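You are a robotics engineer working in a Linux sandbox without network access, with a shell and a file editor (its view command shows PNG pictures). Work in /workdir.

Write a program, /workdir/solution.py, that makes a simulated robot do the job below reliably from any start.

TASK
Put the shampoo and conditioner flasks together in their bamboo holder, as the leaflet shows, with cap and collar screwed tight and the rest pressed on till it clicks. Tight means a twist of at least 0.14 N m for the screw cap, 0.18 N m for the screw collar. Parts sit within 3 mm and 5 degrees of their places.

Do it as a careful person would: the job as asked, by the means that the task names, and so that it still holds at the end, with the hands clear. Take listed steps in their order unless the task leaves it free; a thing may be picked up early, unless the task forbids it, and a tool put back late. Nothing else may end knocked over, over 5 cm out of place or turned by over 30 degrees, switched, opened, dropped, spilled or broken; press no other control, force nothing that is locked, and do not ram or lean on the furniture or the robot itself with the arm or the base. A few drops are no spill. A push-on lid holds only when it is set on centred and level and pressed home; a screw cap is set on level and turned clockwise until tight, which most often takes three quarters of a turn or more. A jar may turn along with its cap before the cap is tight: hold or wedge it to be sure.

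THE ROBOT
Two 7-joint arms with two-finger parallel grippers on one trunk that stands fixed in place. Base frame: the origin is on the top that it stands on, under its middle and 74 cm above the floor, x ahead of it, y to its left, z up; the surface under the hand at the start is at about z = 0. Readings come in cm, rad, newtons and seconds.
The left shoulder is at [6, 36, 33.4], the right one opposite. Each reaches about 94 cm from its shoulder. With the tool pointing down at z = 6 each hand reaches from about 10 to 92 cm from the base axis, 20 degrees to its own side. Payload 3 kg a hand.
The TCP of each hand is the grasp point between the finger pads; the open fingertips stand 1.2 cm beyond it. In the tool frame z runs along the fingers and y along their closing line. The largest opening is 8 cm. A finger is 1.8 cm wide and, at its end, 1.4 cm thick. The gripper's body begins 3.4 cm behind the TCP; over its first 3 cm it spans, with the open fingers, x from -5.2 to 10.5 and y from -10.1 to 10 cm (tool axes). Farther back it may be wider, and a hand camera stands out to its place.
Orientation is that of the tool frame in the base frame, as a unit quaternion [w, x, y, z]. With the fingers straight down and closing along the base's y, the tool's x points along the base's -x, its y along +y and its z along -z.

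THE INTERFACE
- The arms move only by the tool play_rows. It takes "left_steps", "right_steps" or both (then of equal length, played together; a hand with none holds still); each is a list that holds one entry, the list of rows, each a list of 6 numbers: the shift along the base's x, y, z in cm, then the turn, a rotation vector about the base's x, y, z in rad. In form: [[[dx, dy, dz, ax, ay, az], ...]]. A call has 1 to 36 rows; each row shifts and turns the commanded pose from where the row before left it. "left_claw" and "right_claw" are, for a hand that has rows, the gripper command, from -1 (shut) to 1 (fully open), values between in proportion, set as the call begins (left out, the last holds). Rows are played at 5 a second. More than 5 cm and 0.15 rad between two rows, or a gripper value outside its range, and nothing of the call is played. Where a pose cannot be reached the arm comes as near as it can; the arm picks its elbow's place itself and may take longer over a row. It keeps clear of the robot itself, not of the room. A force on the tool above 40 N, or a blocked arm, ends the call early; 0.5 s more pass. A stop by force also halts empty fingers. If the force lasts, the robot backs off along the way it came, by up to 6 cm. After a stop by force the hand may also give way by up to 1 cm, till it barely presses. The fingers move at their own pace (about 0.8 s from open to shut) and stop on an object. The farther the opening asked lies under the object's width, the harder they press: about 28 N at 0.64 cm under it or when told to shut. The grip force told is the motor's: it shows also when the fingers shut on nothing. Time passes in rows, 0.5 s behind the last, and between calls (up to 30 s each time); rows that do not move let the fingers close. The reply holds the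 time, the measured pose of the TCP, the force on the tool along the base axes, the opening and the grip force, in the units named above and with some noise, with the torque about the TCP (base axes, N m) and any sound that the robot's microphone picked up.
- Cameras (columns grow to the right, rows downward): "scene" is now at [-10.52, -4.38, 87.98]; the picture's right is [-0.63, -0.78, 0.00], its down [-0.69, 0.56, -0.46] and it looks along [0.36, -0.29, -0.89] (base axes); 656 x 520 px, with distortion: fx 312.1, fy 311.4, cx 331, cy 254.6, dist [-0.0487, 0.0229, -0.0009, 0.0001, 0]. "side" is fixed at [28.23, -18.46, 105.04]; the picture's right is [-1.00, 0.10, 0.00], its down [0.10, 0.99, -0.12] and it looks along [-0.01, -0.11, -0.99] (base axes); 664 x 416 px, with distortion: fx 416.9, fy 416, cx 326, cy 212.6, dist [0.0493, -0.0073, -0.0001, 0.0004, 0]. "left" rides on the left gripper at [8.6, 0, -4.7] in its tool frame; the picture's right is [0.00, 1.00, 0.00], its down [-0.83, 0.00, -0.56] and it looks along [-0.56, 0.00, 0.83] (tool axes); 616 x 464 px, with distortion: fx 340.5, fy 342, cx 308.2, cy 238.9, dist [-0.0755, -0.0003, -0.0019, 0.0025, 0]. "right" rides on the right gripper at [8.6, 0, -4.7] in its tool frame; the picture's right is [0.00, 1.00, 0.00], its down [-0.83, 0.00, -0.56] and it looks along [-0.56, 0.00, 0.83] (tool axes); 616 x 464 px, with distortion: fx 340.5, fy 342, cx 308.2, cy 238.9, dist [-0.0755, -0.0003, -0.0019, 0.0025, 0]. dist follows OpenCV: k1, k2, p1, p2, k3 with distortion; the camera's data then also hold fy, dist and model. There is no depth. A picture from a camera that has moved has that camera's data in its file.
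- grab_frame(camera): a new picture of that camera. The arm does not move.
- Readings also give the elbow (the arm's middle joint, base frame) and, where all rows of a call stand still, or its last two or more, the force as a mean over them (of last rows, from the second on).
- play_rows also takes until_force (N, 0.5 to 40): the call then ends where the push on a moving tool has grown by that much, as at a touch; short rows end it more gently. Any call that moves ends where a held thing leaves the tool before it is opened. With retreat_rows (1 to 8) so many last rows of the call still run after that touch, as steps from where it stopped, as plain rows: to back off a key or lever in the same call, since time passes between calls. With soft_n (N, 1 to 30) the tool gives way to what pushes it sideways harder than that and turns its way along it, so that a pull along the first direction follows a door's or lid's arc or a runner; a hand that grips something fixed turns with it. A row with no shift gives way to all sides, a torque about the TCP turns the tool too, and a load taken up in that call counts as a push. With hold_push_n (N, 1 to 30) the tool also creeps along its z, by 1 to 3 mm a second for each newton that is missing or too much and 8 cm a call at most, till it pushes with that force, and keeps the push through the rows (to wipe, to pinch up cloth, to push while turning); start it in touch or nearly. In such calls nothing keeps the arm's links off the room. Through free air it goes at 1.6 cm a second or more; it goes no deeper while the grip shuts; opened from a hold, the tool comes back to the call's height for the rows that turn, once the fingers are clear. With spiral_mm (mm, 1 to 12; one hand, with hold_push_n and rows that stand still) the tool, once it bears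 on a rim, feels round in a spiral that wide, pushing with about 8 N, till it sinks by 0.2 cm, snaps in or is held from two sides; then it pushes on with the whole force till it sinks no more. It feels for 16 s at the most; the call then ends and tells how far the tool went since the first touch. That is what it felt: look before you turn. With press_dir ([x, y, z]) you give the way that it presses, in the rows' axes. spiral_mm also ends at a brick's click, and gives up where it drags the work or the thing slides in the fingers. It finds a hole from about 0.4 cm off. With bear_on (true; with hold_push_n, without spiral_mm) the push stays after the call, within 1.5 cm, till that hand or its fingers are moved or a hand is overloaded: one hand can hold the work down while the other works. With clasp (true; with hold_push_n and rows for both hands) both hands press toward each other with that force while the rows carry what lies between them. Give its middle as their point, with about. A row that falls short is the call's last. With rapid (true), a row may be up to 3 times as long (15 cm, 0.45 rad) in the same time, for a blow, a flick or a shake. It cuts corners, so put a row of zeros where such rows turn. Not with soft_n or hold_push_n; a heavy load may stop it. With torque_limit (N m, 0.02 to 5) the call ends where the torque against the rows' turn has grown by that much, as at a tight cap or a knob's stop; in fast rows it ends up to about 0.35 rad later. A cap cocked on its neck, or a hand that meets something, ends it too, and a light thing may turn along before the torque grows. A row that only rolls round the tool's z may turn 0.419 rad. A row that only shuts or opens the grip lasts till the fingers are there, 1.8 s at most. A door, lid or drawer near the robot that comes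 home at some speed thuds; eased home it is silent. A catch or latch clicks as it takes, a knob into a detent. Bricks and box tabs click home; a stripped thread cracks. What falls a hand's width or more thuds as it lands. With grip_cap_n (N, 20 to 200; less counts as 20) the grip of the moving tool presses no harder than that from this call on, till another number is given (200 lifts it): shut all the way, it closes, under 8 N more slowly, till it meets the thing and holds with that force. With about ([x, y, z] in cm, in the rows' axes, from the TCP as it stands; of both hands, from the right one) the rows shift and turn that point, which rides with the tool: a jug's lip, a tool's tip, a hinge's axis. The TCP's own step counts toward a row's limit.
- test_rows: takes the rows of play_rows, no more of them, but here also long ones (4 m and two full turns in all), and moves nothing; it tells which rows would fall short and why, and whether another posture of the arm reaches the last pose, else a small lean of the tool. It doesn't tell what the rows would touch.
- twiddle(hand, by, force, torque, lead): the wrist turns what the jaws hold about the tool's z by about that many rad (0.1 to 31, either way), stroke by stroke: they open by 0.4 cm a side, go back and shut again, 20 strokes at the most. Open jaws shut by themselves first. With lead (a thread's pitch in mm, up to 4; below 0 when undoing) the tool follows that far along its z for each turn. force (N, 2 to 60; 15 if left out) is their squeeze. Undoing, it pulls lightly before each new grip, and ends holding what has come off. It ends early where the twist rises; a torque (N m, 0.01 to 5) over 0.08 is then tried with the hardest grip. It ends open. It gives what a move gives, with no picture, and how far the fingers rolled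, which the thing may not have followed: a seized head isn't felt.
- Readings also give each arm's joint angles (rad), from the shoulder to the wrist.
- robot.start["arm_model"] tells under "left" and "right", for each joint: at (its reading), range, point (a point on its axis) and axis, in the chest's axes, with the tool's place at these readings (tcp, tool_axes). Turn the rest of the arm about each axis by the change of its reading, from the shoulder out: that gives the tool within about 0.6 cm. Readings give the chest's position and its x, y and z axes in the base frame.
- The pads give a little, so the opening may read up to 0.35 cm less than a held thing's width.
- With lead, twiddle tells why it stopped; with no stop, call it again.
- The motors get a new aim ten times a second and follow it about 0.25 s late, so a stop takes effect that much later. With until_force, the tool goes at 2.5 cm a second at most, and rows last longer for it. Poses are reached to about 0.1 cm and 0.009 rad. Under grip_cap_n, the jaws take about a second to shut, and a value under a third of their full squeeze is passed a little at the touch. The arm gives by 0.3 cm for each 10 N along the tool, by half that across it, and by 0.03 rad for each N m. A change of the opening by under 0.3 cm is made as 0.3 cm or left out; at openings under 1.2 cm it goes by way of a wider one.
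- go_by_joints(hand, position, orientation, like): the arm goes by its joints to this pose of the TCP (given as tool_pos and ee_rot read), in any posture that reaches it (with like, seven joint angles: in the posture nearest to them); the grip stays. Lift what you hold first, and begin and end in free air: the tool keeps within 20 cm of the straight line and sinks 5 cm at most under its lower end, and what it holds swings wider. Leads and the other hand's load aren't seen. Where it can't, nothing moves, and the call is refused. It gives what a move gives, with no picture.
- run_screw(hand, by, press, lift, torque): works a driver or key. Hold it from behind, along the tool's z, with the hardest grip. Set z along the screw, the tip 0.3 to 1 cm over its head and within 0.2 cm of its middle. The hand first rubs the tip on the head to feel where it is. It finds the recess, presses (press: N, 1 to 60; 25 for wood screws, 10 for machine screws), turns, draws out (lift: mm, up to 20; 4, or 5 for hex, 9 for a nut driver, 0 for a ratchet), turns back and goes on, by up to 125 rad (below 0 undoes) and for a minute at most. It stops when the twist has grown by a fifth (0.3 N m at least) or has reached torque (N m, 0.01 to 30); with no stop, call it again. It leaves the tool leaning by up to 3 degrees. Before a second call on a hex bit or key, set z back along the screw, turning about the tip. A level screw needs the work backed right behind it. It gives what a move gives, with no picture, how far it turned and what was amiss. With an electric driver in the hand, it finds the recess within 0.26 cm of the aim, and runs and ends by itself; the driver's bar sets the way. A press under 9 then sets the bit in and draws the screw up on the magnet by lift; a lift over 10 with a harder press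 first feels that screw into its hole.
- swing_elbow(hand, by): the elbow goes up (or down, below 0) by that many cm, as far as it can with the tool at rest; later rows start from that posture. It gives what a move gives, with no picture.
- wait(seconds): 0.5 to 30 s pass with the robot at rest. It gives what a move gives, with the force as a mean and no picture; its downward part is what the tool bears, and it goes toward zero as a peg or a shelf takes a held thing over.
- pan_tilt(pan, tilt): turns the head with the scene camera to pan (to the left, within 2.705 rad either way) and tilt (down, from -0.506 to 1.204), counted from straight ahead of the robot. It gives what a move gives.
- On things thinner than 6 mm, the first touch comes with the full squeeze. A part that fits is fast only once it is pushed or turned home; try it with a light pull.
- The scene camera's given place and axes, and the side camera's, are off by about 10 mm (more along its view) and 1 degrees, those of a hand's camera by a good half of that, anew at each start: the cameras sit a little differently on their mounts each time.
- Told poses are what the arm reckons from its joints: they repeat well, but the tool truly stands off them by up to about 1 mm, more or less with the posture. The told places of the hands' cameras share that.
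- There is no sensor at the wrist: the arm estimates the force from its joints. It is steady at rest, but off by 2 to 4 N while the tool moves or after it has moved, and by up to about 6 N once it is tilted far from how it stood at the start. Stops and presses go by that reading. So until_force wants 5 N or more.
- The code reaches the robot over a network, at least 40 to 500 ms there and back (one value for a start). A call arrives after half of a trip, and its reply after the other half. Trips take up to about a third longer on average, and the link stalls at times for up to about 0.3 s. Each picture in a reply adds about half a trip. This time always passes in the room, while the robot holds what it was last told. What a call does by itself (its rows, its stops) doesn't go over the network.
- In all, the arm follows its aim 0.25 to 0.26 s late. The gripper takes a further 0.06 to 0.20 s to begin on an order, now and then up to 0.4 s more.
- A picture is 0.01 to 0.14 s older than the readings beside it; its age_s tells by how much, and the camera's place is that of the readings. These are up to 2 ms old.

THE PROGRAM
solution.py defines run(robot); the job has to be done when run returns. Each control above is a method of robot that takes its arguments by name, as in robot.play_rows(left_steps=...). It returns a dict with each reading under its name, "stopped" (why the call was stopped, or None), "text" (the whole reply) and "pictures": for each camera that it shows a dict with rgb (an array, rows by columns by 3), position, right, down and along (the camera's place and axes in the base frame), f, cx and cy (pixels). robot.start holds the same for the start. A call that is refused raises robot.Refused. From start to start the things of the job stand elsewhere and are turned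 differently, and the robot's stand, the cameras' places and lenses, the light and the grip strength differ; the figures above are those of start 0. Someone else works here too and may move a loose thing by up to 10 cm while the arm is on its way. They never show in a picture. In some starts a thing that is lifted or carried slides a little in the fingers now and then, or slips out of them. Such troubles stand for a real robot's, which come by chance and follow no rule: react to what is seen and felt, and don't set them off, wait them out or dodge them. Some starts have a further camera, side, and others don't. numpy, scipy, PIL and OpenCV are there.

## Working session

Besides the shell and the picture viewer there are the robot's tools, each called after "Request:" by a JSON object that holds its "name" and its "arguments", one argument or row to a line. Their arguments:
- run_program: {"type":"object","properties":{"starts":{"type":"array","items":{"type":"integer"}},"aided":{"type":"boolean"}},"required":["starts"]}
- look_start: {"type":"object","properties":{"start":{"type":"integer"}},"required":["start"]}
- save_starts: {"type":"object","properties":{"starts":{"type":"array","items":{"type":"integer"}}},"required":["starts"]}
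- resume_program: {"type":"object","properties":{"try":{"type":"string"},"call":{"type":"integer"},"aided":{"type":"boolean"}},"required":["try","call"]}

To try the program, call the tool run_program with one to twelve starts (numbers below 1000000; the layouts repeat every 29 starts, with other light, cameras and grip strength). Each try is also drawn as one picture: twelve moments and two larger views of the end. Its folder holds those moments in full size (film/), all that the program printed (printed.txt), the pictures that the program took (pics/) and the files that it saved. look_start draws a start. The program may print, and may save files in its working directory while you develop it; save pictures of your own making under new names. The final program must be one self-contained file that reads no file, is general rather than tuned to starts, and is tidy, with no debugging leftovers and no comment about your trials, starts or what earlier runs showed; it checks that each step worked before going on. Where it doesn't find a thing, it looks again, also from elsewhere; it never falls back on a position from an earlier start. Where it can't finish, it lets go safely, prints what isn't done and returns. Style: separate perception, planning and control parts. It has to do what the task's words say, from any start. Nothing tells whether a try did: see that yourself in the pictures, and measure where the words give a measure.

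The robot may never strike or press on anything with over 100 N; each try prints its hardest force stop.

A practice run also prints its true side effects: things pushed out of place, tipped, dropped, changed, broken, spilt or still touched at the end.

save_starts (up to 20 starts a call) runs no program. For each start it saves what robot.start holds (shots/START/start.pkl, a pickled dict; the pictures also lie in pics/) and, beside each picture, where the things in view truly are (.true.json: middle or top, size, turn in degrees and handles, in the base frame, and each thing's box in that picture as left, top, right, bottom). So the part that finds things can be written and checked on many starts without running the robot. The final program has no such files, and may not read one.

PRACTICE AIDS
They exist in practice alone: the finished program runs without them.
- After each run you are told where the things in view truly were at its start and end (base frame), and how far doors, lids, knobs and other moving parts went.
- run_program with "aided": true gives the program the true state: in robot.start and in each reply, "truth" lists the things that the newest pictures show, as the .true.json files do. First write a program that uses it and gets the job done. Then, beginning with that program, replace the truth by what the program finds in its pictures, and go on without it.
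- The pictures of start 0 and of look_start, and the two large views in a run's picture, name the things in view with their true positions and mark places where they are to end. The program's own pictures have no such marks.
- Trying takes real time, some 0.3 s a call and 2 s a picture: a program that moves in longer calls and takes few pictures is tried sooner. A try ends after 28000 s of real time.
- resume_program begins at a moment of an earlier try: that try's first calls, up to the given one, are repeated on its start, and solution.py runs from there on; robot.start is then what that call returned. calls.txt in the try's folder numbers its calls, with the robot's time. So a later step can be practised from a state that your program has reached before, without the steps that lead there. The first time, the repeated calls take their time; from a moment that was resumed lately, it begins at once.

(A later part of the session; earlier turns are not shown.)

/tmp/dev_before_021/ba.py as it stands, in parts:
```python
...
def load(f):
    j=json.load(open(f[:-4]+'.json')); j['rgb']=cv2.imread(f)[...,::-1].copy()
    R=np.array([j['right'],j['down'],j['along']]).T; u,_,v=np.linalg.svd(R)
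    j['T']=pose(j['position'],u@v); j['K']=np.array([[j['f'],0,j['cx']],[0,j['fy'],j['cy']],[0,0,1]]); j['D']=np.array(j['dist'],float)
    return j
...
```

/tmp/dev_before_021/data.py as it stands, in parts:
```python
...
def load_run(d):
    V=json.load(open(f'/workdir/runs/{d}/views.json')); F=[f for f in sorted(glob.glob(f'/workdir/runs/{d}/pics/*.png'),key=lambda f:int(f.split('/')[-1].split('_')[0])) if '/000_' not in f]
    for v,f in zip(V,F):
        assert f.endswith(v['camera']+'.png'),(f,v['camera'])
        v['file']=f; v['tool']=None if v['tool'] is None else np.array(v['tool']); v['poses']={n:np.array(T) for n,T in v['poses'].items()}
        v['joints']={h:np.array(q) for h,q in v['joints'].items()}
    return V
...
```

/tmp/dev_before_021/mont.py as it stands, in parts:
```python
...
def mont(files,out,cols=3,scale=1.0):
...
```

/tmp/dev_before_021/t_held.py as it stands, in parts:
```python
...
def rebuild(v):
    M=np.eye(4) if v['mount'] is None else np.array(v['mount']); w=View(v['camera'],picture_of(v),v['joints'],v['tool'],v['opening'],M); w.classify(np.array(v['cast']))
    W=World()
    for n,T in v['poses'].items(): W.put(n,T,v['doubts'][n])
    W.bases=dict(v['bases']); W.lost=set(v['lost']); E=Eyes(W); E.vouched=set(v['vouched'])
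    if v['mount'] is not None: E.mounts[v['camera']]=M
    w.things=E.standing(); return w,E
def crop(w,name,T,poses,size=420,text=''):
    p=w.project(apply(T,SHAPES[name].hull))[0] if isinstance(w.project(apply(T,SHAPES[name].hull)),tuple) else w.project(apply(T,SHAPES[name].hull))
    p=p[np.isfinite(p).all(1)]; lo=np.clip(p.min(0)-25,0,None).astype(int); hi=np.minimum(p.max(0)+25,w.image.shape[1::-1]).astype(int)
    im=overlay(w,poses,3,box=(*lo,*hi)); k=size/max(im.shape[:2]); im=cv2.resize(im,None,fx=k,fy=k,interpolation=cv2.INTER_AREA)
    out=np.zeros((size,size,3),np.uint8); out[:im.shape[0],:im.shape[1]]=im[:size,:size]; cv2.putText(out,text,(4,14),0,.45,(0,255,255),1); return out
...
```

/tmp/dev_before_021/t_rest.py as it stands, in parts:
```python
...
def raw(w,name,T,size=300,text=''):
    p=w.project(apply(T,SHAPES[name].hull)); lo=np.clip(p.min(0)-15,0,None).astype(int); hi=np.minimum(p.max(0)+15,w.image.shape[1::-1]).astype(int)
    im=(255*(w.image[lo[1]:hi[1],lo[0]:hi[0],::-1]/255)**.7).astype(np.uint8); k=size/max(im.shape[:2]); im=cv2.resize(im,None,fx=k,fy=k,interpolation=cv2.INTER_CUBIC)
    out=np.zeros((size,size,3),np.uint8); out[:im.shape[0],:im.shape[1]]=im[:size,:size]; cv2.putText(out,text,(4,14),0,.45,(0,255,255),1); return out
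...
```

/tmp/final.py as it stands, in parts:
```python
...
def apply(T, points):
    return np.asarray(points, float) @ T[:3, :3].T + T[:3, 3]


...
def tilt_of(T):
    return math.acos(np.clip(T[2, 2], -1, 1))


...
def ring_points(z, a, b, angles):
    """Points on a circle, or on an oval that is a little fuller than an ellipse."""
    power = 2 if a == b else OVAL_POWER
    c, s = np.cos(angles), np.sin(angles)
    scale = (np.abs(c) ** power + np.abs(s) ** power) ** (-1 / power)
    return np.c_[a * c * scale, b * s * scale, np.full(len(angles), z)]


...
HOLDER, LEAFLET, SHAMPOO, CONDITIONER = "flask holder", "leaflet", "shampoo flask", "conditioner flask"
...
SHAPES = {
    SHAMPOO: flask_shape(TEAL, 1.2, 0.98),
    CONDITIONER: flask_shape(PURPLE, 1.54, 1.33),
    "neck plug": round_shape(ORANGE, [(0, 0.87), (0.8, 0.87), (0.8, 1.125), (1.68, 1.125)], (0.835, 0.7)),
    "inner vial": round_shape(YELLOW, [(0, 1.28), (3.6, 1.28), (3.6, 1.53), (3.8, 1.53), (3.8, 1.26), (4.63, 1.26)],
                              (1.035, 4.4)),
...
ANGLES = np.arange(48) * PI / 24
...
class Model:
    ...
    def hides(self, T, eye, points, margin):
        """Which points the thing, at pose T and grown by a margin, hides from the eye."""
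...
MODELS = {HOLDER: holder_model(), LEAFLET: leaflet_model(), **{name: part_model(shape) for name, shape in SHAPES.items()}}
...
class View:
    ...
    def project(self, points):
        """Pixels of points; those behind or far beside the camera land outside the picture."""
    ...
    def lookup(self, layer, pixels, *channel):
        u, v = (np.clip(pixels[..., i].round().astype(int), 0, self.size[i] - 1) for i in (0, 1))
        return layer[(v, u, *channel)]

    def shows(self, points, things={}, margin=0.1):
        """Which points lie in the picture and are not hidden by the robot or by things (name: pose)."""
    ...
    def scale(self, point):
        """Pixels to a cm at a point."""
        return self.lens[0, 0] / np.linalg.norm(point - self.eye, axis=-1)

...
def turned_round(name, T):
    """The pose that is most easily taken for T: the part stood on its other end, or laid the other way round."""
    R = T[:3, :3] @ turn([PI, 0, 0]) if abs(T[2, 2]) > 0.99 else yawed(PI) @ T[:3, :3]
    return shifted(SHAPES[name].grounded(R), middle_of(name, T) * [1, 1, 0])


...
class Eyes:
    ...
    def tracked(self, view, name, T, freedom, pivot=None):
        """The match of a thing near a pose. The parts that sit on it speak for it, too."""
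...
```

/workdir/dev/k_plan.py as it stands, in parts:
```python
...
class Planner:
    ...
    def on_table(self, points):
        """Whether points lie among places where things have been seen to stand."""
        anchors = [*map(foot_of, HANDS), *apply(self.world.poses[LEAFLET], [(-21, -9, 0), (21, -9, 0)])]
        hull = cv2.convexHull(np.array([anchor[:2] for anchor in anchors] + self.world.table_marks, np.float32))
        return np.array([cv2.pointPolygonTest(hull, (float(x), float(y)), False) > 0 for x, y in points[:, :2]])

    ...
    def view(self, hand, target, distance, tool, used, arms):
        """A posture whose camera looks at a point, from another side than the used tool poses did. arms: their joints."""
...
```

```bash
cd /workdir; cat > dev/t_flip.py <<'E'
exec(open('/workdir/dev/t_rest.py').read().split("if __name__")[0])
def both(w,E,n,T):
    f=on_table(.5,.15); return E.tracked(w,n,T,f),E.tracked(w,n,turned_round(n,T),f)
if __name__=='__main__':
    run,n=sys.argv[1:3]; V=load_run(run); n=next(k for k in SHAPES if n in k); ims=[]
    for i in map(int,sys.argv[3:]):
        v=V[i]; w,E=rebuild(v); T=V[i+1]['poses'][n]; a,b=both(w,E,n,T)
        print(i,round(tilt_of(T),1),np.round([a.merit,a.fill,a.seen],2),np.round([b.merit,b.fill,b.seen],2),round(w.scale(T[:3,3]),1))
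        ims+=[raw(w,n,T,text=str(i)),crop(w,n,a.pose,{n:a.pose},300,f'{a.merit:.2f}'),crop(w,n,b.pose,{n:b.pose},300,f'{b.merit:.2f}')]
    mont(ims,'/tmp/m.png',6,1)
E
python3 dev/t_flip.py 025_start164 short 87 91 93 94 95 101 102 110 124 131; cat dev/data.py | head -40
```

```text
"""views of aided runs, with their pictures"""
import json,glob
def load_run(d):
    V=json.load(open(f'/workdir/runs/{d}/views.json')); F=[f for f in sorted(glob.glob(f'/workdir/runs/{d}/pics/*.png'),key=lambda f:int(f.split('/')[-1].split('_')[0])) if '/000_' not in f]
    for v,f in zip(V,F):
        assert f.endswith(v['camera']+'.png'),(f,v['camera'])
        v['file']=f; v['tool']=None if v['tool'] is None else np.array(v['tool']); v['poses']={n:np.array(T) for n,T in v['poses'].items()}
        v['joints']={h:np.array(q) for h,q in v['joints'].items()}
    return V
def picture_of(v): return dict(v['picture'],rgb=cv2.imread(v['file'])[...,::-1].copy())
RUNS=[f'015_start{n}' for n in (1,11,15,22,35,67)]Traceback (most recent call last):
  File "/workdir/dev/t_flip.py", line 1, in <module>
    exec(open('/workdir/dev/t_rest.py').read().split("if __name__")[0])
    ~~~~^^^^^^^^^^^^^^^^^^^^^^^^^^^^^^^^^^^^^^^^^^^^^^^^^^^^^^^^^^^^^^^
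  File "<string>", line 1
    exec(open('/workdir/dev/t_held.py').read().split("
                                                     ^
SyntaxError: unterminated string literal (detected at line 1)
```

View /tmp/m.png

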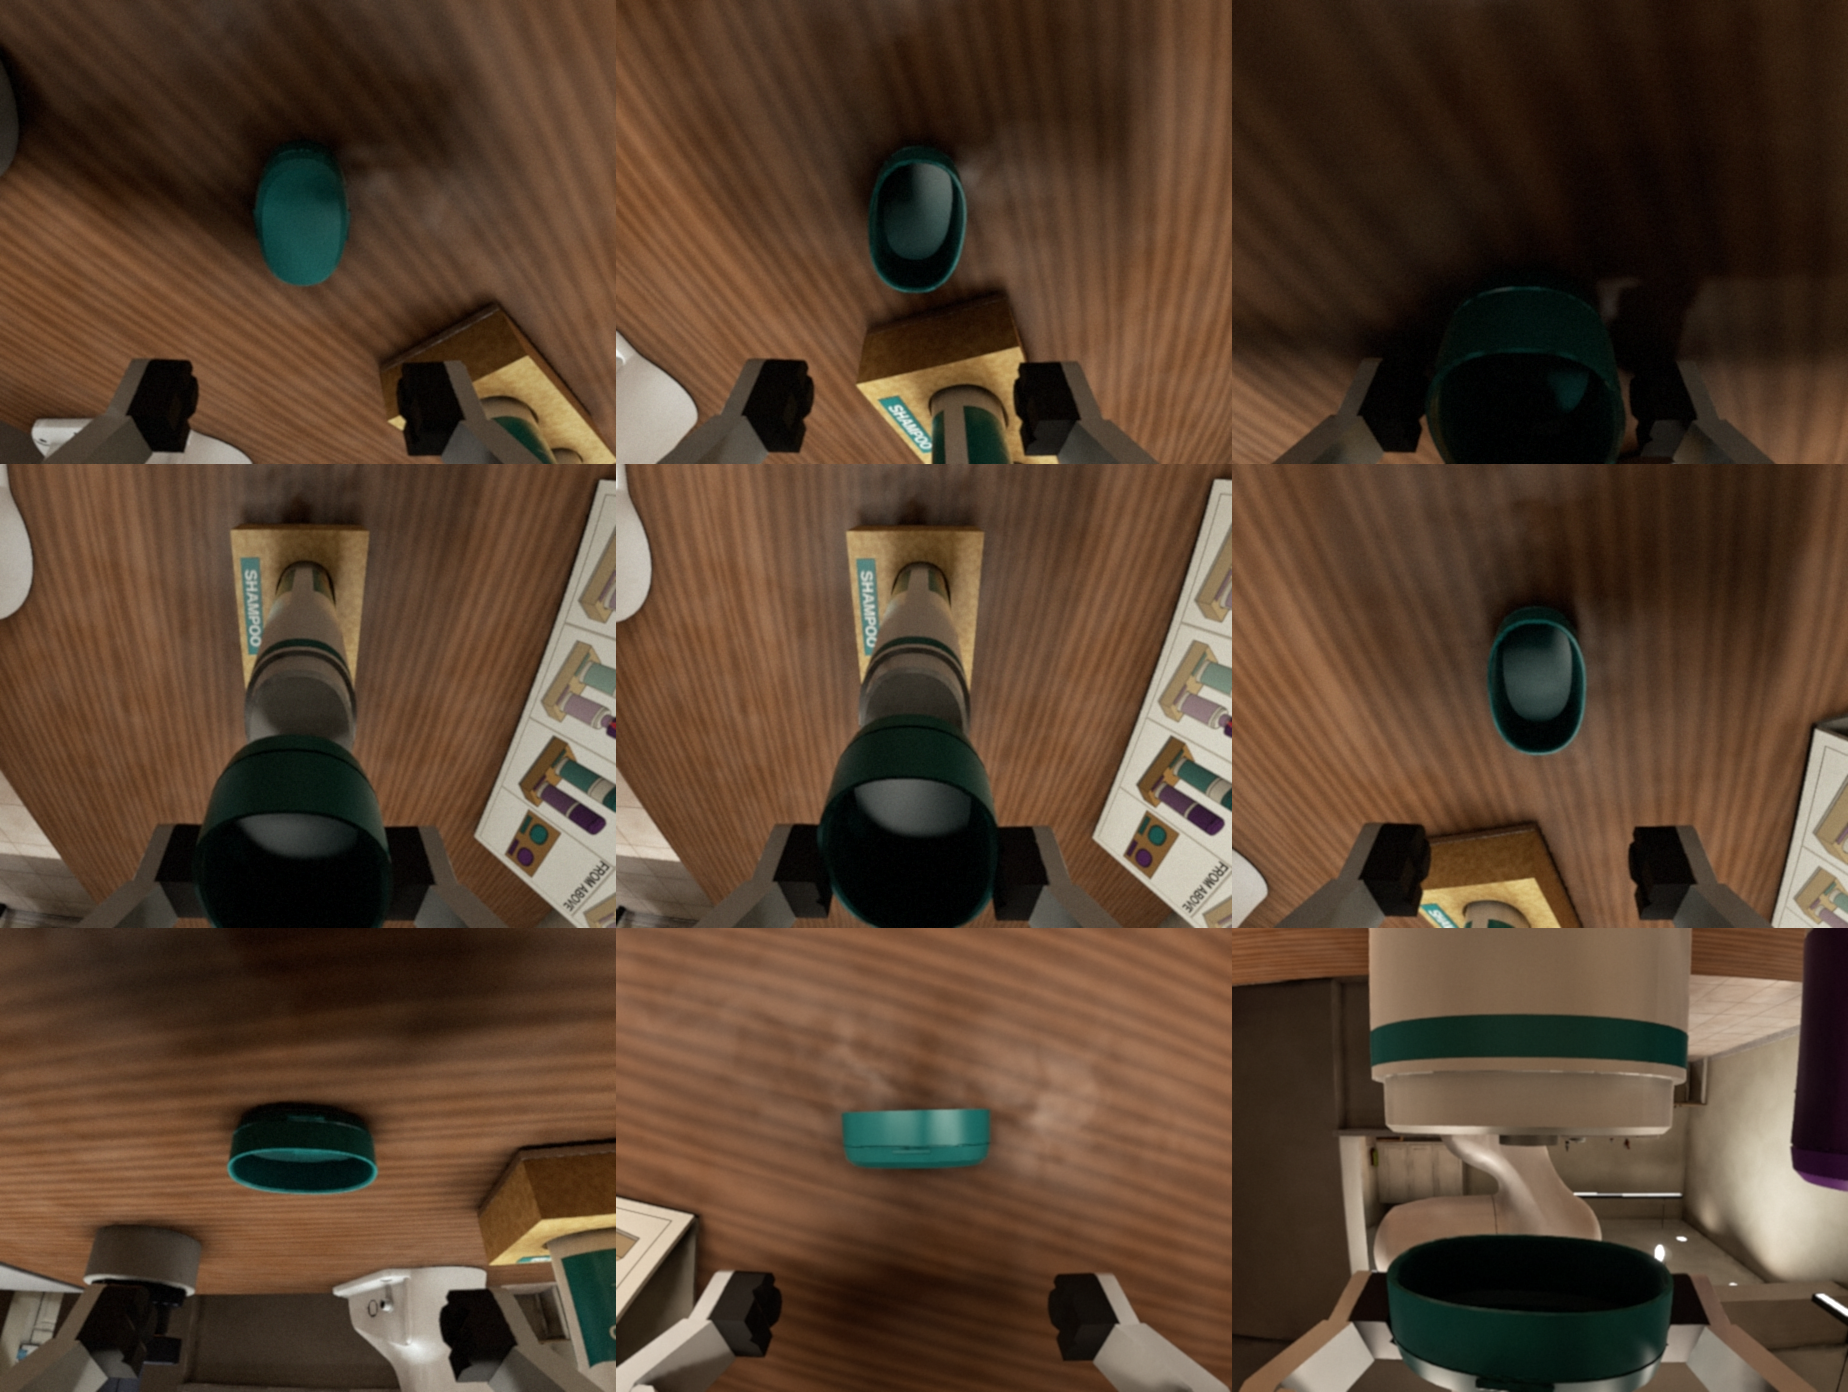

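```bash
cd /workdir; sed -i '1s/.*/exec(open("\/workdir\/dev\/t_rest.py").read().rsplit("if __name__",1)[0])/' dev/t_flip.py; python3 dev/t_flip.py 025_start164 short 87 91 93 94 95 101 102 110 124 131
```

```text
87 0.0 [1.78 0.99 0.98] [1.21 0.98 0.98] 19.9
91 0.0 [1.54 0.99 0.98] [1.17 0.92 0.94] 20.0
93 0.0 [1.28 0.86 0.97] [1.36 0.94 0.92] 9.3
94 0.0 [1.46 0.98 0.98] [1.46 0.97 0.95] 11.1
95 0.0 [1.3  0.94 0.76] [1.33 0.93 0.64] 19.8
101 0.0 [1.45 0.95 0.72] [1.36 0.94 0.56] 20.0
102 0.0 [1.37 0.94 0.75] [1.27 0.9  0.58] 19.9
110 0.0 [1.39 0.96 0.74] [1.42 0.91 0.58] 19.9
124 0.0 [1.36 0.94 0.73] [1.31 0.92 0.56] 19.9
131 3.1 [1.43 0.93 0.59] [1.38 0.96 0.77] 22.9
```

View /tmp/m.png

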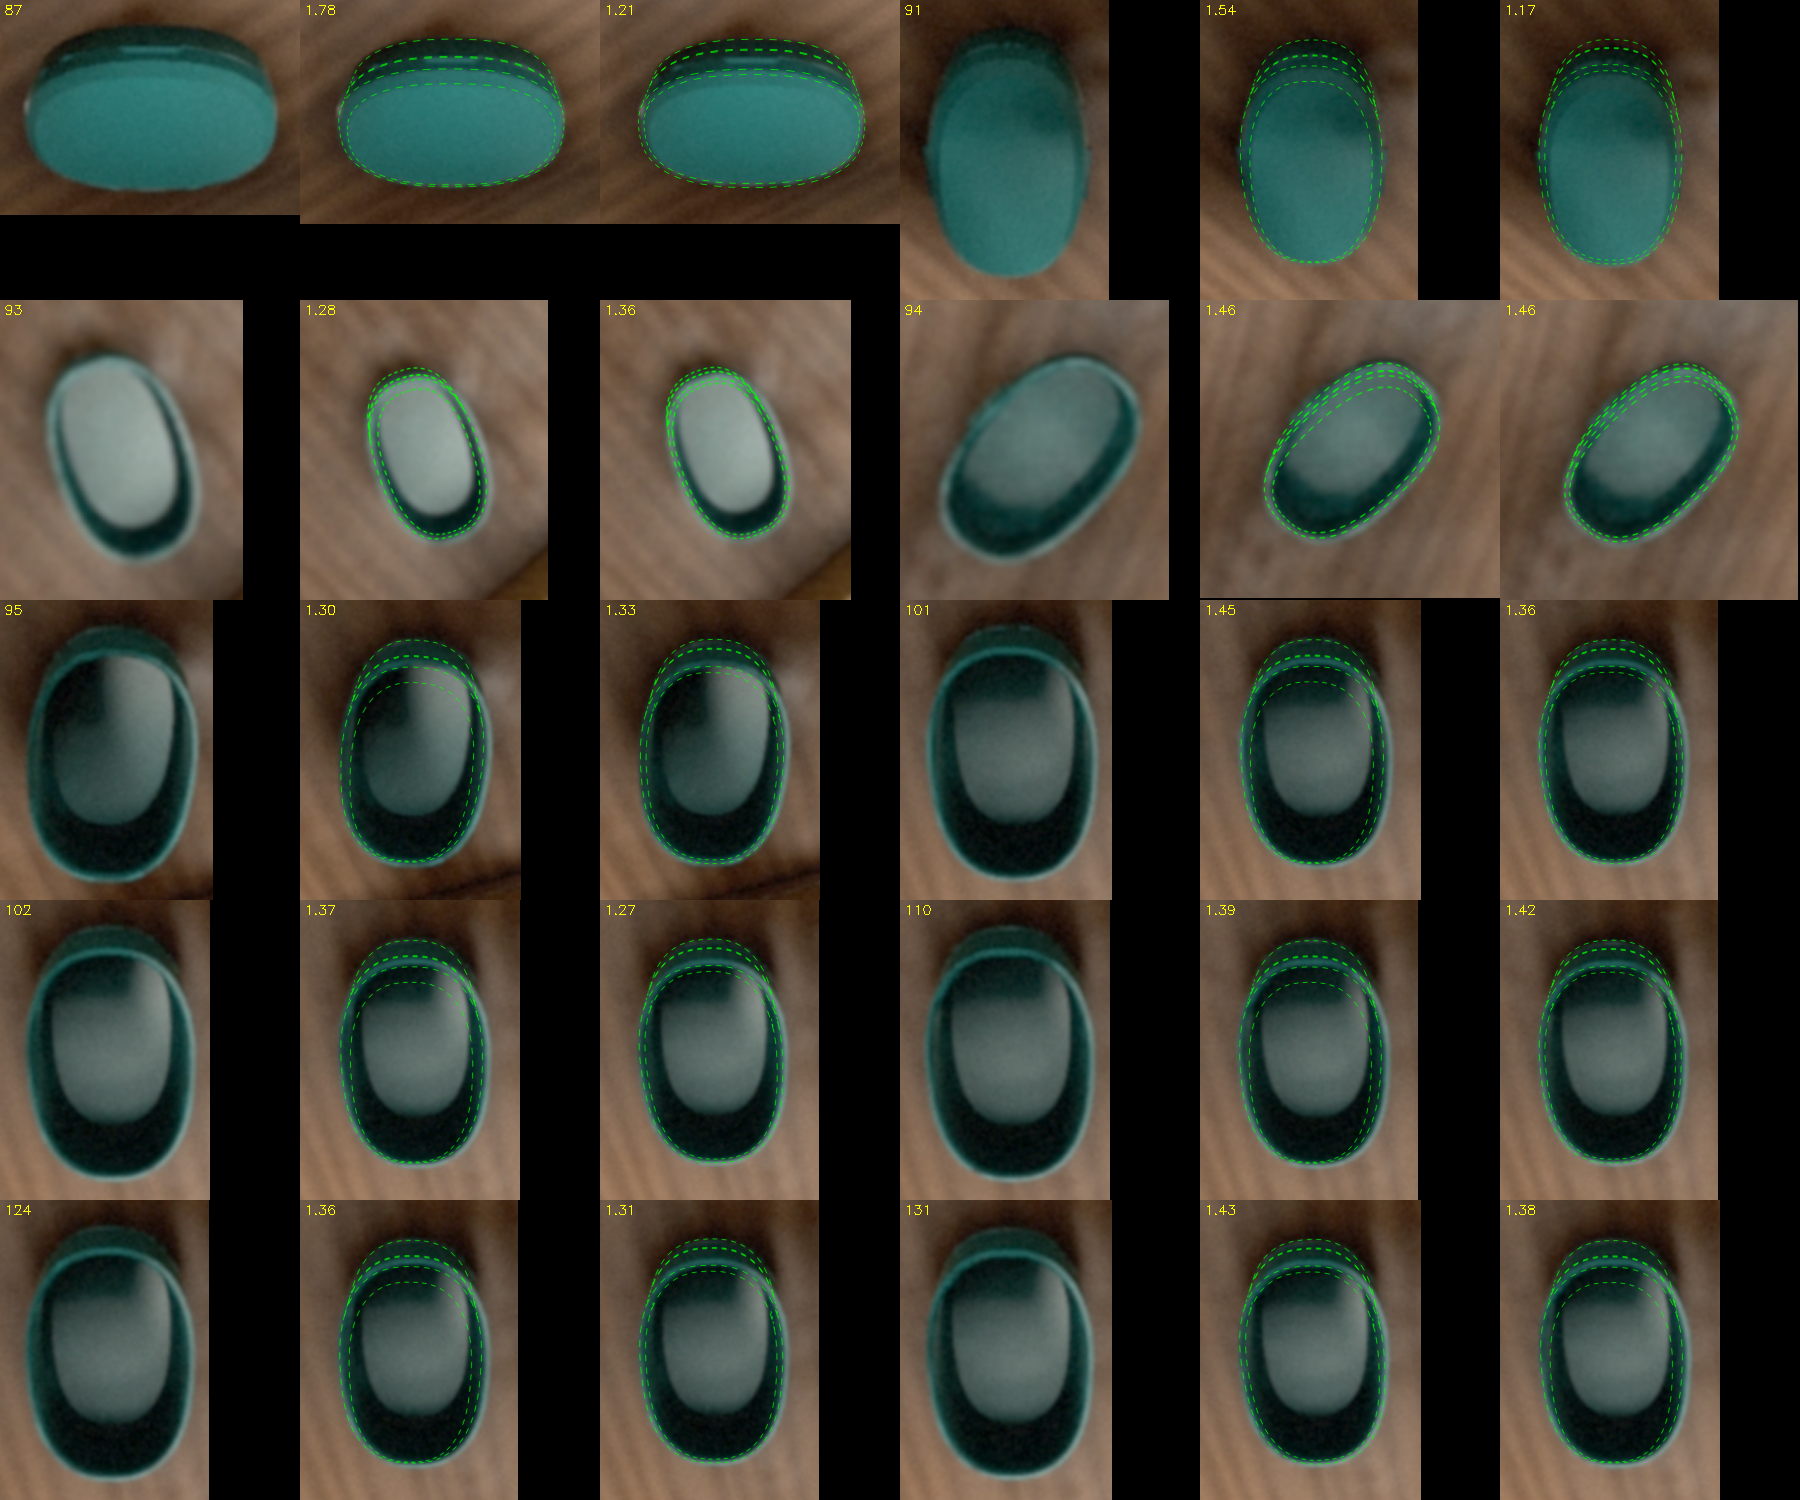

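```bash
cd /workdir; cat dev/lib.py | head -20; nproc; cat > dev/t_flipall.py <<'E'
exec(open("/workdir/dev/t_rest.py").read().rsplit("if __name__",1)[0])
import multiprocessing as mp
def one(run):
    try: V=load_run(run)
    except Exception as e: return []
    out=[]
    for i,v in enumerate(V[:-1]):
        for a in v['asked']:
            if a[0]=='review' and a[2] and a[1] in SHAPES and 'mount' in v and v['mount'] is not None and 'vouched' in v:
                n=a[1]; T=V[i+1]['poses'][n]
                if abs(T[2,2])<.99 or n in (SHAMPOO,CONDITIONER) or n in V[i+1]['lost']: continue
                w,E=rebuild(v); f=on_table(.5,.15)
                up,dn=(T,turned_round(n,T)) if T[2,2]>0 else (turned_round(n,T),T)
                out.append((run,i,n,int(T[2,2]<0),v['truth'].get(n,{}).get('tilt'),round(E.tracked(w,n,up,f).merit,2),round(E.tracked(w,n,dn,f).merit,2)))
    return out
if __name__=='__main__':
    runs=[r.split('/')[-2] for r in sorted(glob.glob('/workdir/runs/0*/views.json')) if int(r.split('/')[-2][:3])>=17]
    with mp.Pool(int(os.environ.get('J',4))) as p: R=sum(p.map(one,runs,1),[])
    json.dump(R,open(sys.argv[1],'w')); print(len(runs),len(R))
E
time python3 dev/t_flipall.py /tmp/flip_old.json
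```

```text
import sys,glob,json,pickle,time,os
for m in os.environ.get('MODS','geom parts arm coll model plan').split(): exec(compile(open(f'/workdir/dev/k_{m}.py').read(),f'k_{m}.py','exec'))
def true_pose(t):
    n=t['name']; R=yawed(math.radians(t['yaw']))
    if n in(HOLDER,LEAFLET): return pose(t['centre'][:2]+[0],R)
    h=SHAPES[n].height
    if t['tilt']>45: R=R@turn([math.radians(t['tilt'])*(-1 if n==SHAMPOO else 1),0,0])
    return pose(t['centre'],R)@pose([0,0,-h/2])
def layout(i):
    th={}
    for k in (i,i+29):
        for f in glob.glob(f'/workdir/shots/{k}/pics/*.true.json'):
            for t in json.load(open(f))['things']: th[t['name']]=t
    return {n:true_pose(t) for n,t in th.items()}
2
69 960
real	1m56.679s
user	3m44.512s
sys	0m2.117s
```

```bash
cd /workdir; cat > dev/t_flipsum.py <<'E'
import json,sys,numpy as np
for f in sys.argv[1:]:
    R=json.load(open(f)); print(f)
    for n in sorted({r[2] for r in R}):
        inv=lambda r:r[3] or (r[0]=='025_start164' and 'short' in r[2] and r[1]>92)
        u=np.array([r[5]-r[6] for r in R if r[2]==n and not inv(r)]); d=[round(r[5]-r[6],2) for r in R if r[2]==n and inv(r)]
        print(f'{n:18}',len(u),'upright margin',np.percentile(u,[0,2,10,50]).round(2),'merit',np.percentile([r[5] for r in R if r[2]==n and not inv(r)],[0,10,50]).round(2),'inverted',d)
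E
python3 dev/t_flipsum.py /tmp/flip_old.json; python3 - <<'E'
import json
print([r for r in json.load(open('/tmp/flip_old.json')) if r[3] or r[5]-r[6]<.05])
E
```

```text
/tmp/flip_old.json
inner vial         129 upright margin [0.41 0.44 0.57 0.71] merit [1.04 1.48 1.71] inverted []
neck plug          110 upright margin [0.17 0.3  0.67 0.88] merit [0.97 1.71 1.96] inverted [-0.49, -0.55, -0.5]
nozzle insert      147 upright margin [0.27 0.32 0.45 0.66] merit [1.13 1.54 1.73] inverted []
oval compartment   64 upright margin [0.73 0.82 0.91 1.51] merit [1.31 1.46 1.94] inverted [-1.37, -1.79, -0.92, -1.79, -1.61, -1.78]
screw cap          130 upright margin [0.15 0.19 0.22 0.27] merit [1.32 1.58 1.75] inverted [0.22, -0.17, -0.21]
screw collar       156 upright margin [0.6  0.62 0.75 0.89] merit [1.79 1.98 2.14] inverted [0.63, -0.57, -0.5, -0.02]
short flask top    112 upright margin [0.11 0.15 0.3  0.48] merit [1.41 1.51 1.72] inverted [-0.03, 0.09, 0.1, 0.16, -0.03, 0.09, 0.05, -0.05, 0.05, 0.03, -0.05, -0.26]
tall flask top     83 upright margin [0.01 0.04 0.11 0.47] merit [1.11 1.22 1.5 ] inverted [-0.05]
[['018_start116', 33, 'neck plug', 1, 180, 1.09, 1.58], ['018_start116', 42, 'neck plug', 1, 180, 1.19, 1.74], ['018_start116', 108, 'tall flask top', 1, 180, 1.73, 1.78], ['018_start117', 58, 'screw collar', 1, 0, 2.13, 1.5], ['018_start117', 65, 'screw collar', 1, 180, 1.33, 1.9], ['018_start117', 66, 'screw collar', 1, 180, 1.35, 1.85], ['018_start124', 36, 'screw cap', 1, 0, 1.79, 1.57], ['018_start124', 43, 'screw cap', 1, 180, 1.42, 1.59], ['018_start124', 44, 'screw cap', 1, 180, 1.53, 1.74], ['018_start126', 96, 'screw collar', 1, 180, 1.57, 1.59], ['019_start128', 57, 'oval compartment', 1, 180, 0.41, 1.78], ['019_start128', 58, 'oval compartment', 1, 180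, 0.47, 2.26], ['019_start136', 56, 'oval compartment', 1, 179, 0.63, 1.55], ['019_start136', 57, 'oval compartment', 1, None, 0.41, 2.2], ['019_start143', 83, 'tall flask top', 0, 0, 1.15, 1.12], ['021_start153', 67, 'tall flask top', 0, None, 1.15, 1.1], ['021_start174', 31, 'neck plug', 1, None, 0.92, 1.42], ['023_start181', 73, 'oval compartment', 1, None, 0.61, 2.22], ['024_start162', 63, 'tall flask top', 0, None, 1.23, 1.22], ['025_start164', 95, 'short flask top', 0, None, 1.3, 1.33], ['025_start164', 110, 'short flask top', 0, None, 1.39, 1.42], ['025_start164', 123, 'short flask top', 0, None, 1.4, 1.45], ['025_start164', 130, 'short flask top', 0, None, 1.46, 1.43], ['025_start164', 131, 'short flask top', 1, None, 1.38, 1.43], ['025_start164', 132, 'short flask top', 1, None, 1.19, 1.45], ['025_start168', 86, 'oval compartment', 1, None, 0.41, 2.19]]
```

```bash
cd /workdir; cat > dev/t_flip2.py <<'E'
exec(open("/workdir/dev/t_rest.py").read().rsplit("if __name__",1)[0])
ims=[]
for a in sys.argv[1:]:
    run,i,n=a.split(':'); V=load_run(run); i=int(i); n=next(k for k in SHAPES if n in k); w,E=rebuild(V[i]); T=V[i+1]['poses'][n]; f=on_table(.5,.15)
    up,dn=(T,turned_round(n,T)) if T[2,2]>0 else (turned_round(n,T),T); p,q=E.tracked(w,n,up,f),E.tracked(w,n,dn,f)
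    ims+=[raw(w,n,T,text=a[4:]),crop(w,n,p.pose,{n:p.pose},300,f'up {p.merit:.2f} f{p.fill:.2f} s{p.seen:.2f}'),crop(w,n,q.pose,{n:q.pose},300,f'down {q.merit:.2f} f{q.fill:.2f} s{q.seen:.2f}')]
mont(ims,'/tmp/m.png',6,1)
E
python3 dev/t_flip2.py 018_start116:108:tall 019_start143:83:tall 021_start153:67:tall 024_start162:63:tall 018_start124:43:cap 018_start124:44:cap 018_start126:96:collar 018_start117:65:collar
```

```text
(no output)
```

View /tmp/m.png

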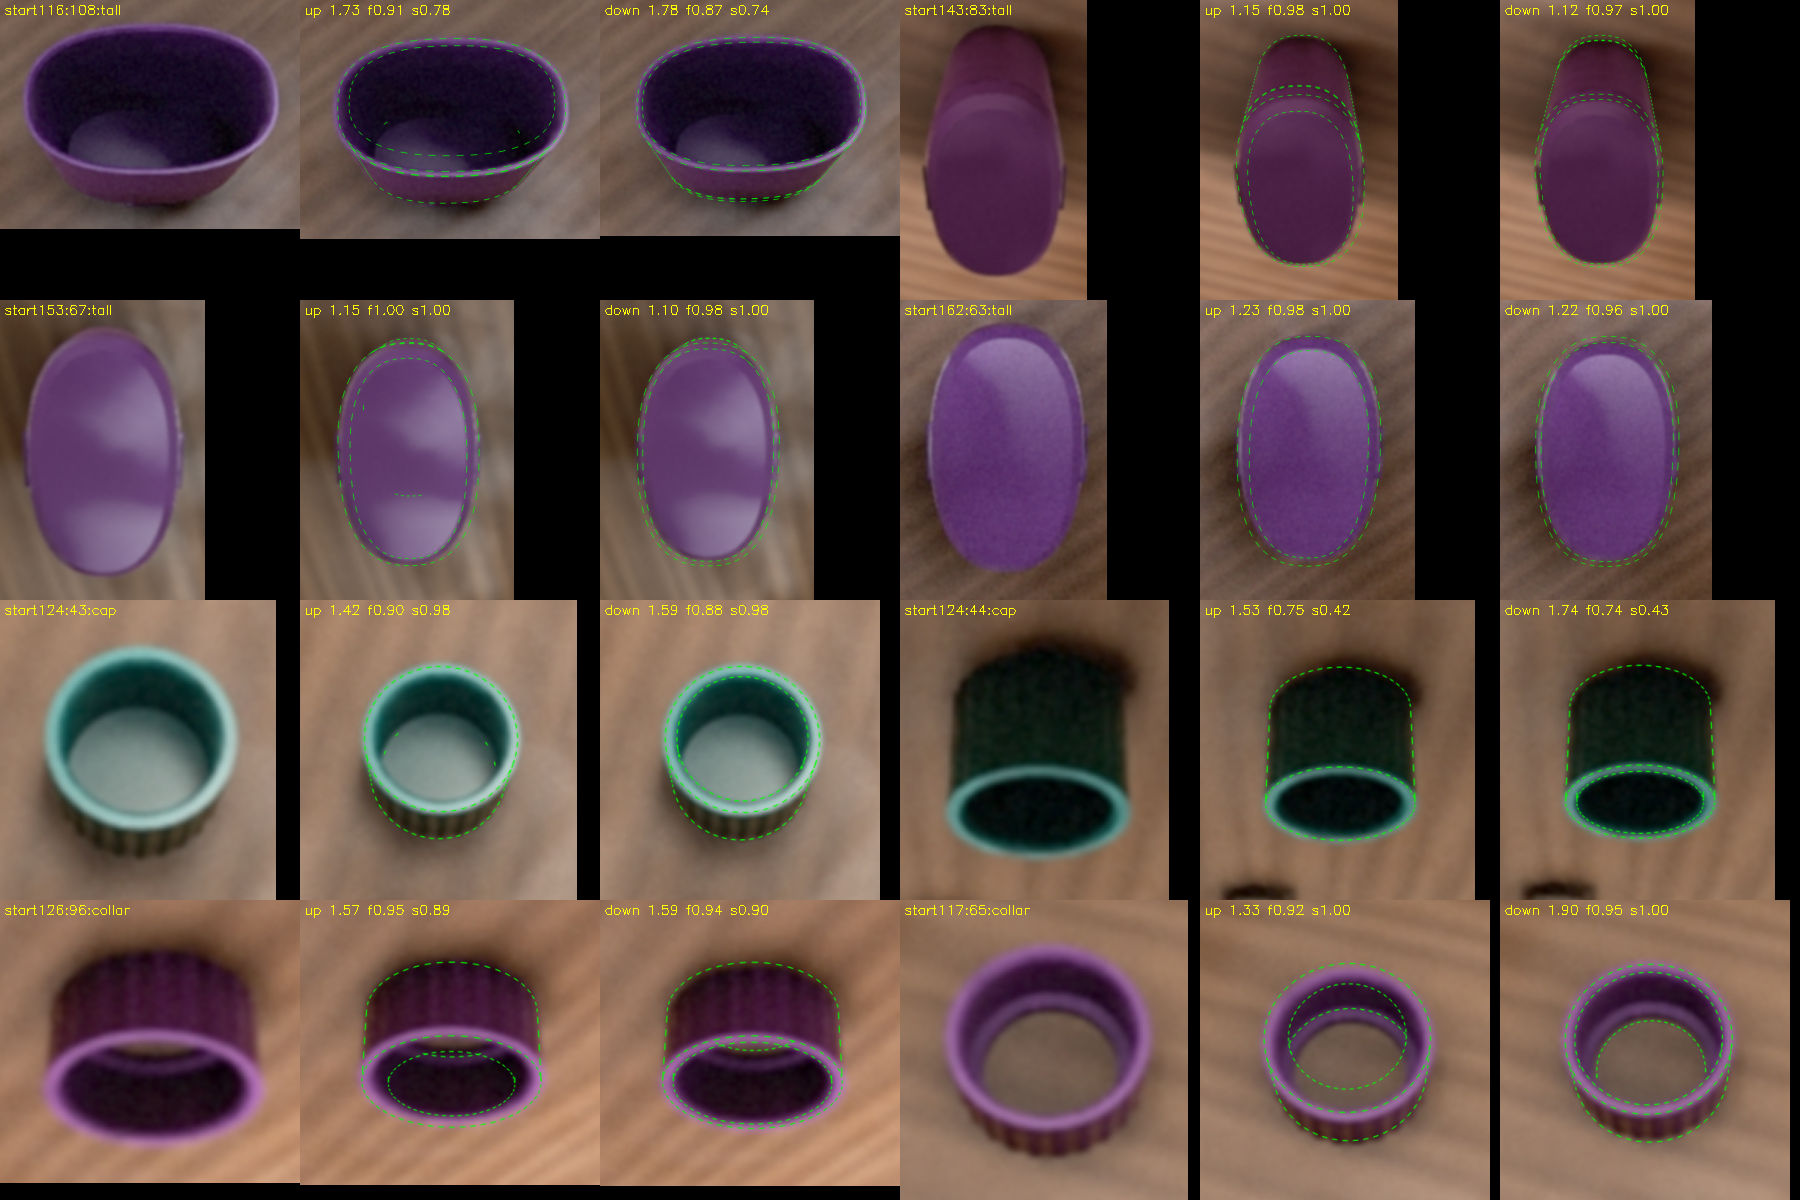

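```bash
cd /workdir; cat > dev/t_hollow.py <<'E'
exec(open("/workdir/dev/t_rest.py").read().rsplit("if __name__",1)[0])
import multiprocessing as mp
def hollowness(view,name,T,deep):
    a,b,depth=SHAPES[name].foot_bore; A,B=SHAPES[name].rings[0,1:3]
    rim,wall=apply(T,ring_points(0,(a+A)/2,(b+B)/2,ANGLES)),apply(T,ring_points(deep,a,b,ANGLES))
    shown=view.shows(wall)&~MODELS[name].hides(T,view.eye,wall,-0.03)
    if shown.sum()<4: return np.nan
    light=view.tones[...,2]
    return float(np.median(view.lookup(light,view.project(rim[shown]))-view.lookup(light,view.project(wall[shown]))))
R=json.load(open('/tmp/flip_old.json'))
R+=[['025_start164',i,'short flask top',1,None,0,0] for i in (93,94)]
def one(run):
    V=load_run(run); out=[]
    for r in R:
        if r[0]==run and SHAPES[r[2]].foot_bore:
            i,n=r[1:3]; w,E=rebuild(V[i]); T=V[i+1]['poses'][n]; dn=turned_round(n,T) if T[2,2]>0 else T
            m=E.tracked(w,n,dn,on_table(.5,.15)); out.append(r+[hollowness(w,n,m.pose,d) for d in (.5,.8,1.2)])
    return out
with mp.Pool(2) as p: O=sum(p.map(one,sorted({r[0] for r in R}),1),[])
json.dump(O,open('/tmp/hollow.json','w'))
inv=lambda r:(r[3] and r[4]!=0) or (r[0]=='025_start164' and 'short' in r[2] and r[1]>92)
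for n in sorted({r[2] for r in O}):
    for k in (7,8,9):
        u=np.array([r[k] for r in O if r[2]==n and not inv(r)]); print(f'{n:17}',np.isnan(u).sum(),np.nanpercentile(u,[0,50,95,99,100]).round(2),[round(r[k],2) for r in O if r[2]==n and inv(r)])
E
time python3 dev/t_hollow.py
```

```text
oval compartment  0 [-0.68 -0.22 -0.05 -0.04 -0.04] [0.86, 0.76, 0.54, 0.49, 0.44, 0.65]
oval compartment  0 [-0.69 -0.32 -0.07 -0.05 -0.03] [0.98, 0.83, 0.67, 0.57, 0.51, 0.76]
oval compartment  0 [-0.71 -0.38 -0.05  0.66  1.67] [1.05, 1.0, 0.74, 0.68, 0.42, 0.95]
screw cap         0 [-0.14  0.03  0.14  0.28  0.29] [1.65, 2.05]
screw cap         0 [-0.18  0.03  0.19  0.36  0.45] [1.77, 2.1]
screw cap         0 [-0.27  0.02  0.28  0.51  0.55] [1.94, 2.08]
screw collar      0 [-0.2   0.09  2.15  2.33  2.38] [1.14, 1.02, 1.87]
screw collar      0 [-0.2   1.29  2.37  2.58  2.68] [1.34, 1.19, 1.99]
screw collar      0 [-0.2   1.83  2.35  2.53  2.74] [1.22, 1.05, 2.12]
short flask top   0 [-0.34  0.    0.22  0.28  0.31] [0.84, 0.92, 1.09, 1.25, 0.82, 1.11, 0.98, 1.19, 0.84, 0.83, 0.99, 1.33, 0.74, 1.01]
short flask top   0 [-0.53 -0.01  0.23  0.28  0.31] [0.98, 1.22, 1.19, 1.36, 0.94, 1.37, 1.04, 1.23, 1.08, 1.09, 1.27, 1.43, 0.87, 1.22]
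short flask top   0 [-0.63 -0.01  0.28  0.32  0.36] [1.24, 1.15, 1.23, 1.49, 1.08, 1.47, 1.25, 1.37, 1.13, 1.29, 1.18, 1.53, 1.14, 1.23]
tall flask top    0 [-0.87 -0.08  0.44  0.63  0.75] [1.04]
tall flask top    2 [-0.48 -0.08  0.54  0.73  0.85] [1.26]
tall flask top    9 [-0.5  -0.09  0.57  0.75  0.87] [1.32]
real	1m3.375s
user	1m54.525s
sys	0m1.120s
```

```bash
cd /workdir; python3 - <<'E'
import json,numpy as np
O=json.load(open('/tmp/hollow.json'))
inv=lambda r:(r[3] and r[4]!=0) or (r[0]=='025_start164' and 'short' in r[2] and r[1]>92)
print([(r[0],r[1],round(r[5]-r[6],2),round(r[7],2)) for r in O if 'tall' in r[2] and not inv(r) and (r[7]>.3 or r[5]-r[6]<.12)])
for mid,w in((.55,.25),(.6,.25),(.5,.4)):
  print(mid,w)
  for n in sorted({r[2] for r in O}):
    m=lambda r:r[5]-r[6]-.3*np.clip((r[7]-mid)/w,-1,1)
    print(f'  {n:17}',np.percentile([m(r) for r in O if r[2]==n and not inv(r)],[0,2,10,50]).round(2),[round(float(m(r)),2) for r in O if r[2]==n and inv(r)])
E
```

```text
[('017_start105', 90, 0.09, -0.12), ('017_start11', 89, 0.25, 0.3), ('017_start15', 89, 0.34, 0.6), ('017_start15', 93, 0.4, 0.45), ('018_start102', 80, 0.27, 0.42), ('018_start116', 116, 0.17, 0.54), ('018_start120', 75, 0.12, -0.12), ('018_start125', 73, 0.14, 0.31), ('019_start129', 74, 0.11, 0.42), ('019_start137', 71, 0.2, 0.37), ('019_start143', 83, 0.03, 0.75), ('021_start153', 67, 0.05, 0.07), ('021_start156', 85, 0.11, 0.19), ('021_start174', 101, 0.32, 0.39), ('023_start185', 79, 0.23, 0.37), ('024_start158', 65, 0.07, 0.61), ('024_start160', 82, 0.33, 0.34), ('024_start162', 63, 0.01, -0.12), ('024_start214', 74, 0.05, 0.4), ('025_start164', 83, 0.21, 0.36), ('025_start166', 65, 0.05, 0.41), ('025_start167', 59, 0.11, -0.03), ('025_start168', 103, 0.11, -0.11), ('025_start169',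 63, 0.26, 0.39)]
0.55 0.25
  oval compartment  [1.03 1.12 1.21 1.81] [-1.67, -2.04, -0.91, -1.71, -1.48, -1.9]
  screw cap         [0.45 0.49 0.52 0.57] [-0.47, -0.51]
  screw collar      [0.3  0.32 0.53 1.18] [-0.87, -0.8, -0.32]
  short flask top   [0.41 0.45 0.6  0.78] [-0.33, -0.21, -0.2, -0.14, -0.33, -0.21, -0.25, -0.35, -0.25, -0.27, -0.35, -0.56, -0.23, -0.3]
  tall flask top    [-0.21  0.12  0.36  0.77] [-0.35]
0.6 0.25
  oval compartment  [1.03 1.12 1.21 1.81] [-1.67, -1.98, -0.85, -1.65, -1.42, -1.84]
  screw cap         [0.45 0.49 0.52 0.57] [-0.47, -0.51]
  screw collar      [0.3  0.32 0.54 1.18] [-0.87, -0.8, -0.32]
  short flask top   [0.41 0.45 0.6  0.78] [-0.31, -0.21, -0.2, -0.14, -0.29, -0.21, -0.25, -0.35, -0.24, -0.25, -0.35, -0.56, -0.17, -0.3]
  tall flask top    [-0.15  0.18  0.36  0.77] [-0.35]
0.5 0.4
  oval compartment  [1.03 1.12 1.21 1.81] [-1.64, -1.98, -0.95, -1.78, -1.57, -1.89]
  screw cap         [0.36 0.41 0.52 0.56] [-0.47, -0.51]
  screw collar      [0.3  0.32 0.54 1.17] [-0.87, -0.8, -0.32]
  short flask top   [0.41 0.45 0.56 0.78] [-0.28, -0.21, -0.2, -0.14, -0.27, -0.21, -0.25, -0.35, -0.2, -0.22, -0.35, -0.56, -0.18, -0.3]
  tall flask top    [-0.16  0.07  0.3   0.77] [-0.35]
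```

```bash
cd /workdir; python3 - <<'E'
s=open('dev/t_hollow.py').read()
s=s.replace("ring_points(deep,a,b,ANGLES)","ring_points(.7,a,b,ANGLES)")
s=s.replace("    return float(np.median(view.lookup(light,view.project(rim[shown]))-view.lookup(light,view.project(wall[shown]))))",
"""    L=lambda p:view.lookup(light,view.project(p))
    if deep==0: return float(np.median(L(rim))-np.median(L(wall[shown])))
    if deep==1: return float(np.median((L(rim)-L(wall))[shown]*view.lookup(view.odds,view.project(rim[shown]),int(SHAPES[name].rings[0,3]))))
    return float(np.percentile((L(rim)-L(wall))[shown],25))""").replace("(.5,.8,1.2)","(0,1,2)")
open('dev/t_hollow.py','w').write(s)
E
python3 dev/t_hollow.py
```

```text
oval compartment  0 [-0.83 -0.56 -0.21 -0.04 -0.02] [0.84, 0.92, 0.59, 0.67, 0.61, 0.82]
oval compartment  0 [-0.35 -0.01 -0.   -0.   -0.  ] [0.92, 0.76, 0.64, 0.42, 0.34, 0.72]
oval compartment  0 [-1.04 -0.62 -0.41 -0.34 -0.31] [0.8, 0.63, 0.38, 0.36, 0.14, 0.59]
screw cap         0 [-0.25  0.01  0.12  0.37  0.52] [1.76, 2.21]
screw cap         0 [-0.16  0.03  0.18  0.34  0.4 ] [1.82, 2.11]
screw cap         0 [-0.22 -0.01  0.14  0.24  0.25] [1.47, 2.01]
screw collar      0 [-0.29  0.76  2.22  2.48  2.65] [1.39, 1.18, 1.95]
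screw collar      0 [-0.2   0.83  2.34  2.56  2.65] [1.26, 1.1, 1.92]
screw collar      0 [-0.78 -0.02  0.53  1.16  1.43] [1.0, 0.75, 1.78]
short flask top   0 [-0.47 -0.11  0.13  0.23  0.29] [0.95, 1.23, 0.93, 1.43, 0.85, 1.14, 0.94, 1.01, 1.0, 1.08, 1.03, 1.4, 0.85, 1.2]
short flask top   0 [-0.28 -0.    0.21  0.25  0.31] [0.96, 1.19, 1.23, 1.37, 0.93, 1.26, 1.03, 1.14, 0.99, 0.97, 1.01, 1.41, 0.84, 1.1]
short flask top   0 [-0.87 -0.12  0.1   0.21  0.21] [0.49, 0.67, 0.56, 0.62, 0.42, 0.57, 0.44, 0.57, 0.5, 0.57, 0.54, 1.28, 0.32, 0.77]
tall flask top    1 [-0.59 -0.17  0.34  0.44  0.45] [1.33]
tall flask top    1 [-0.92 -0.    0.12  0.19  0.21] [1.18]
tall flask top    1 [-1.09 -0.18  0.19  0.28  0.32] [0.85]
```

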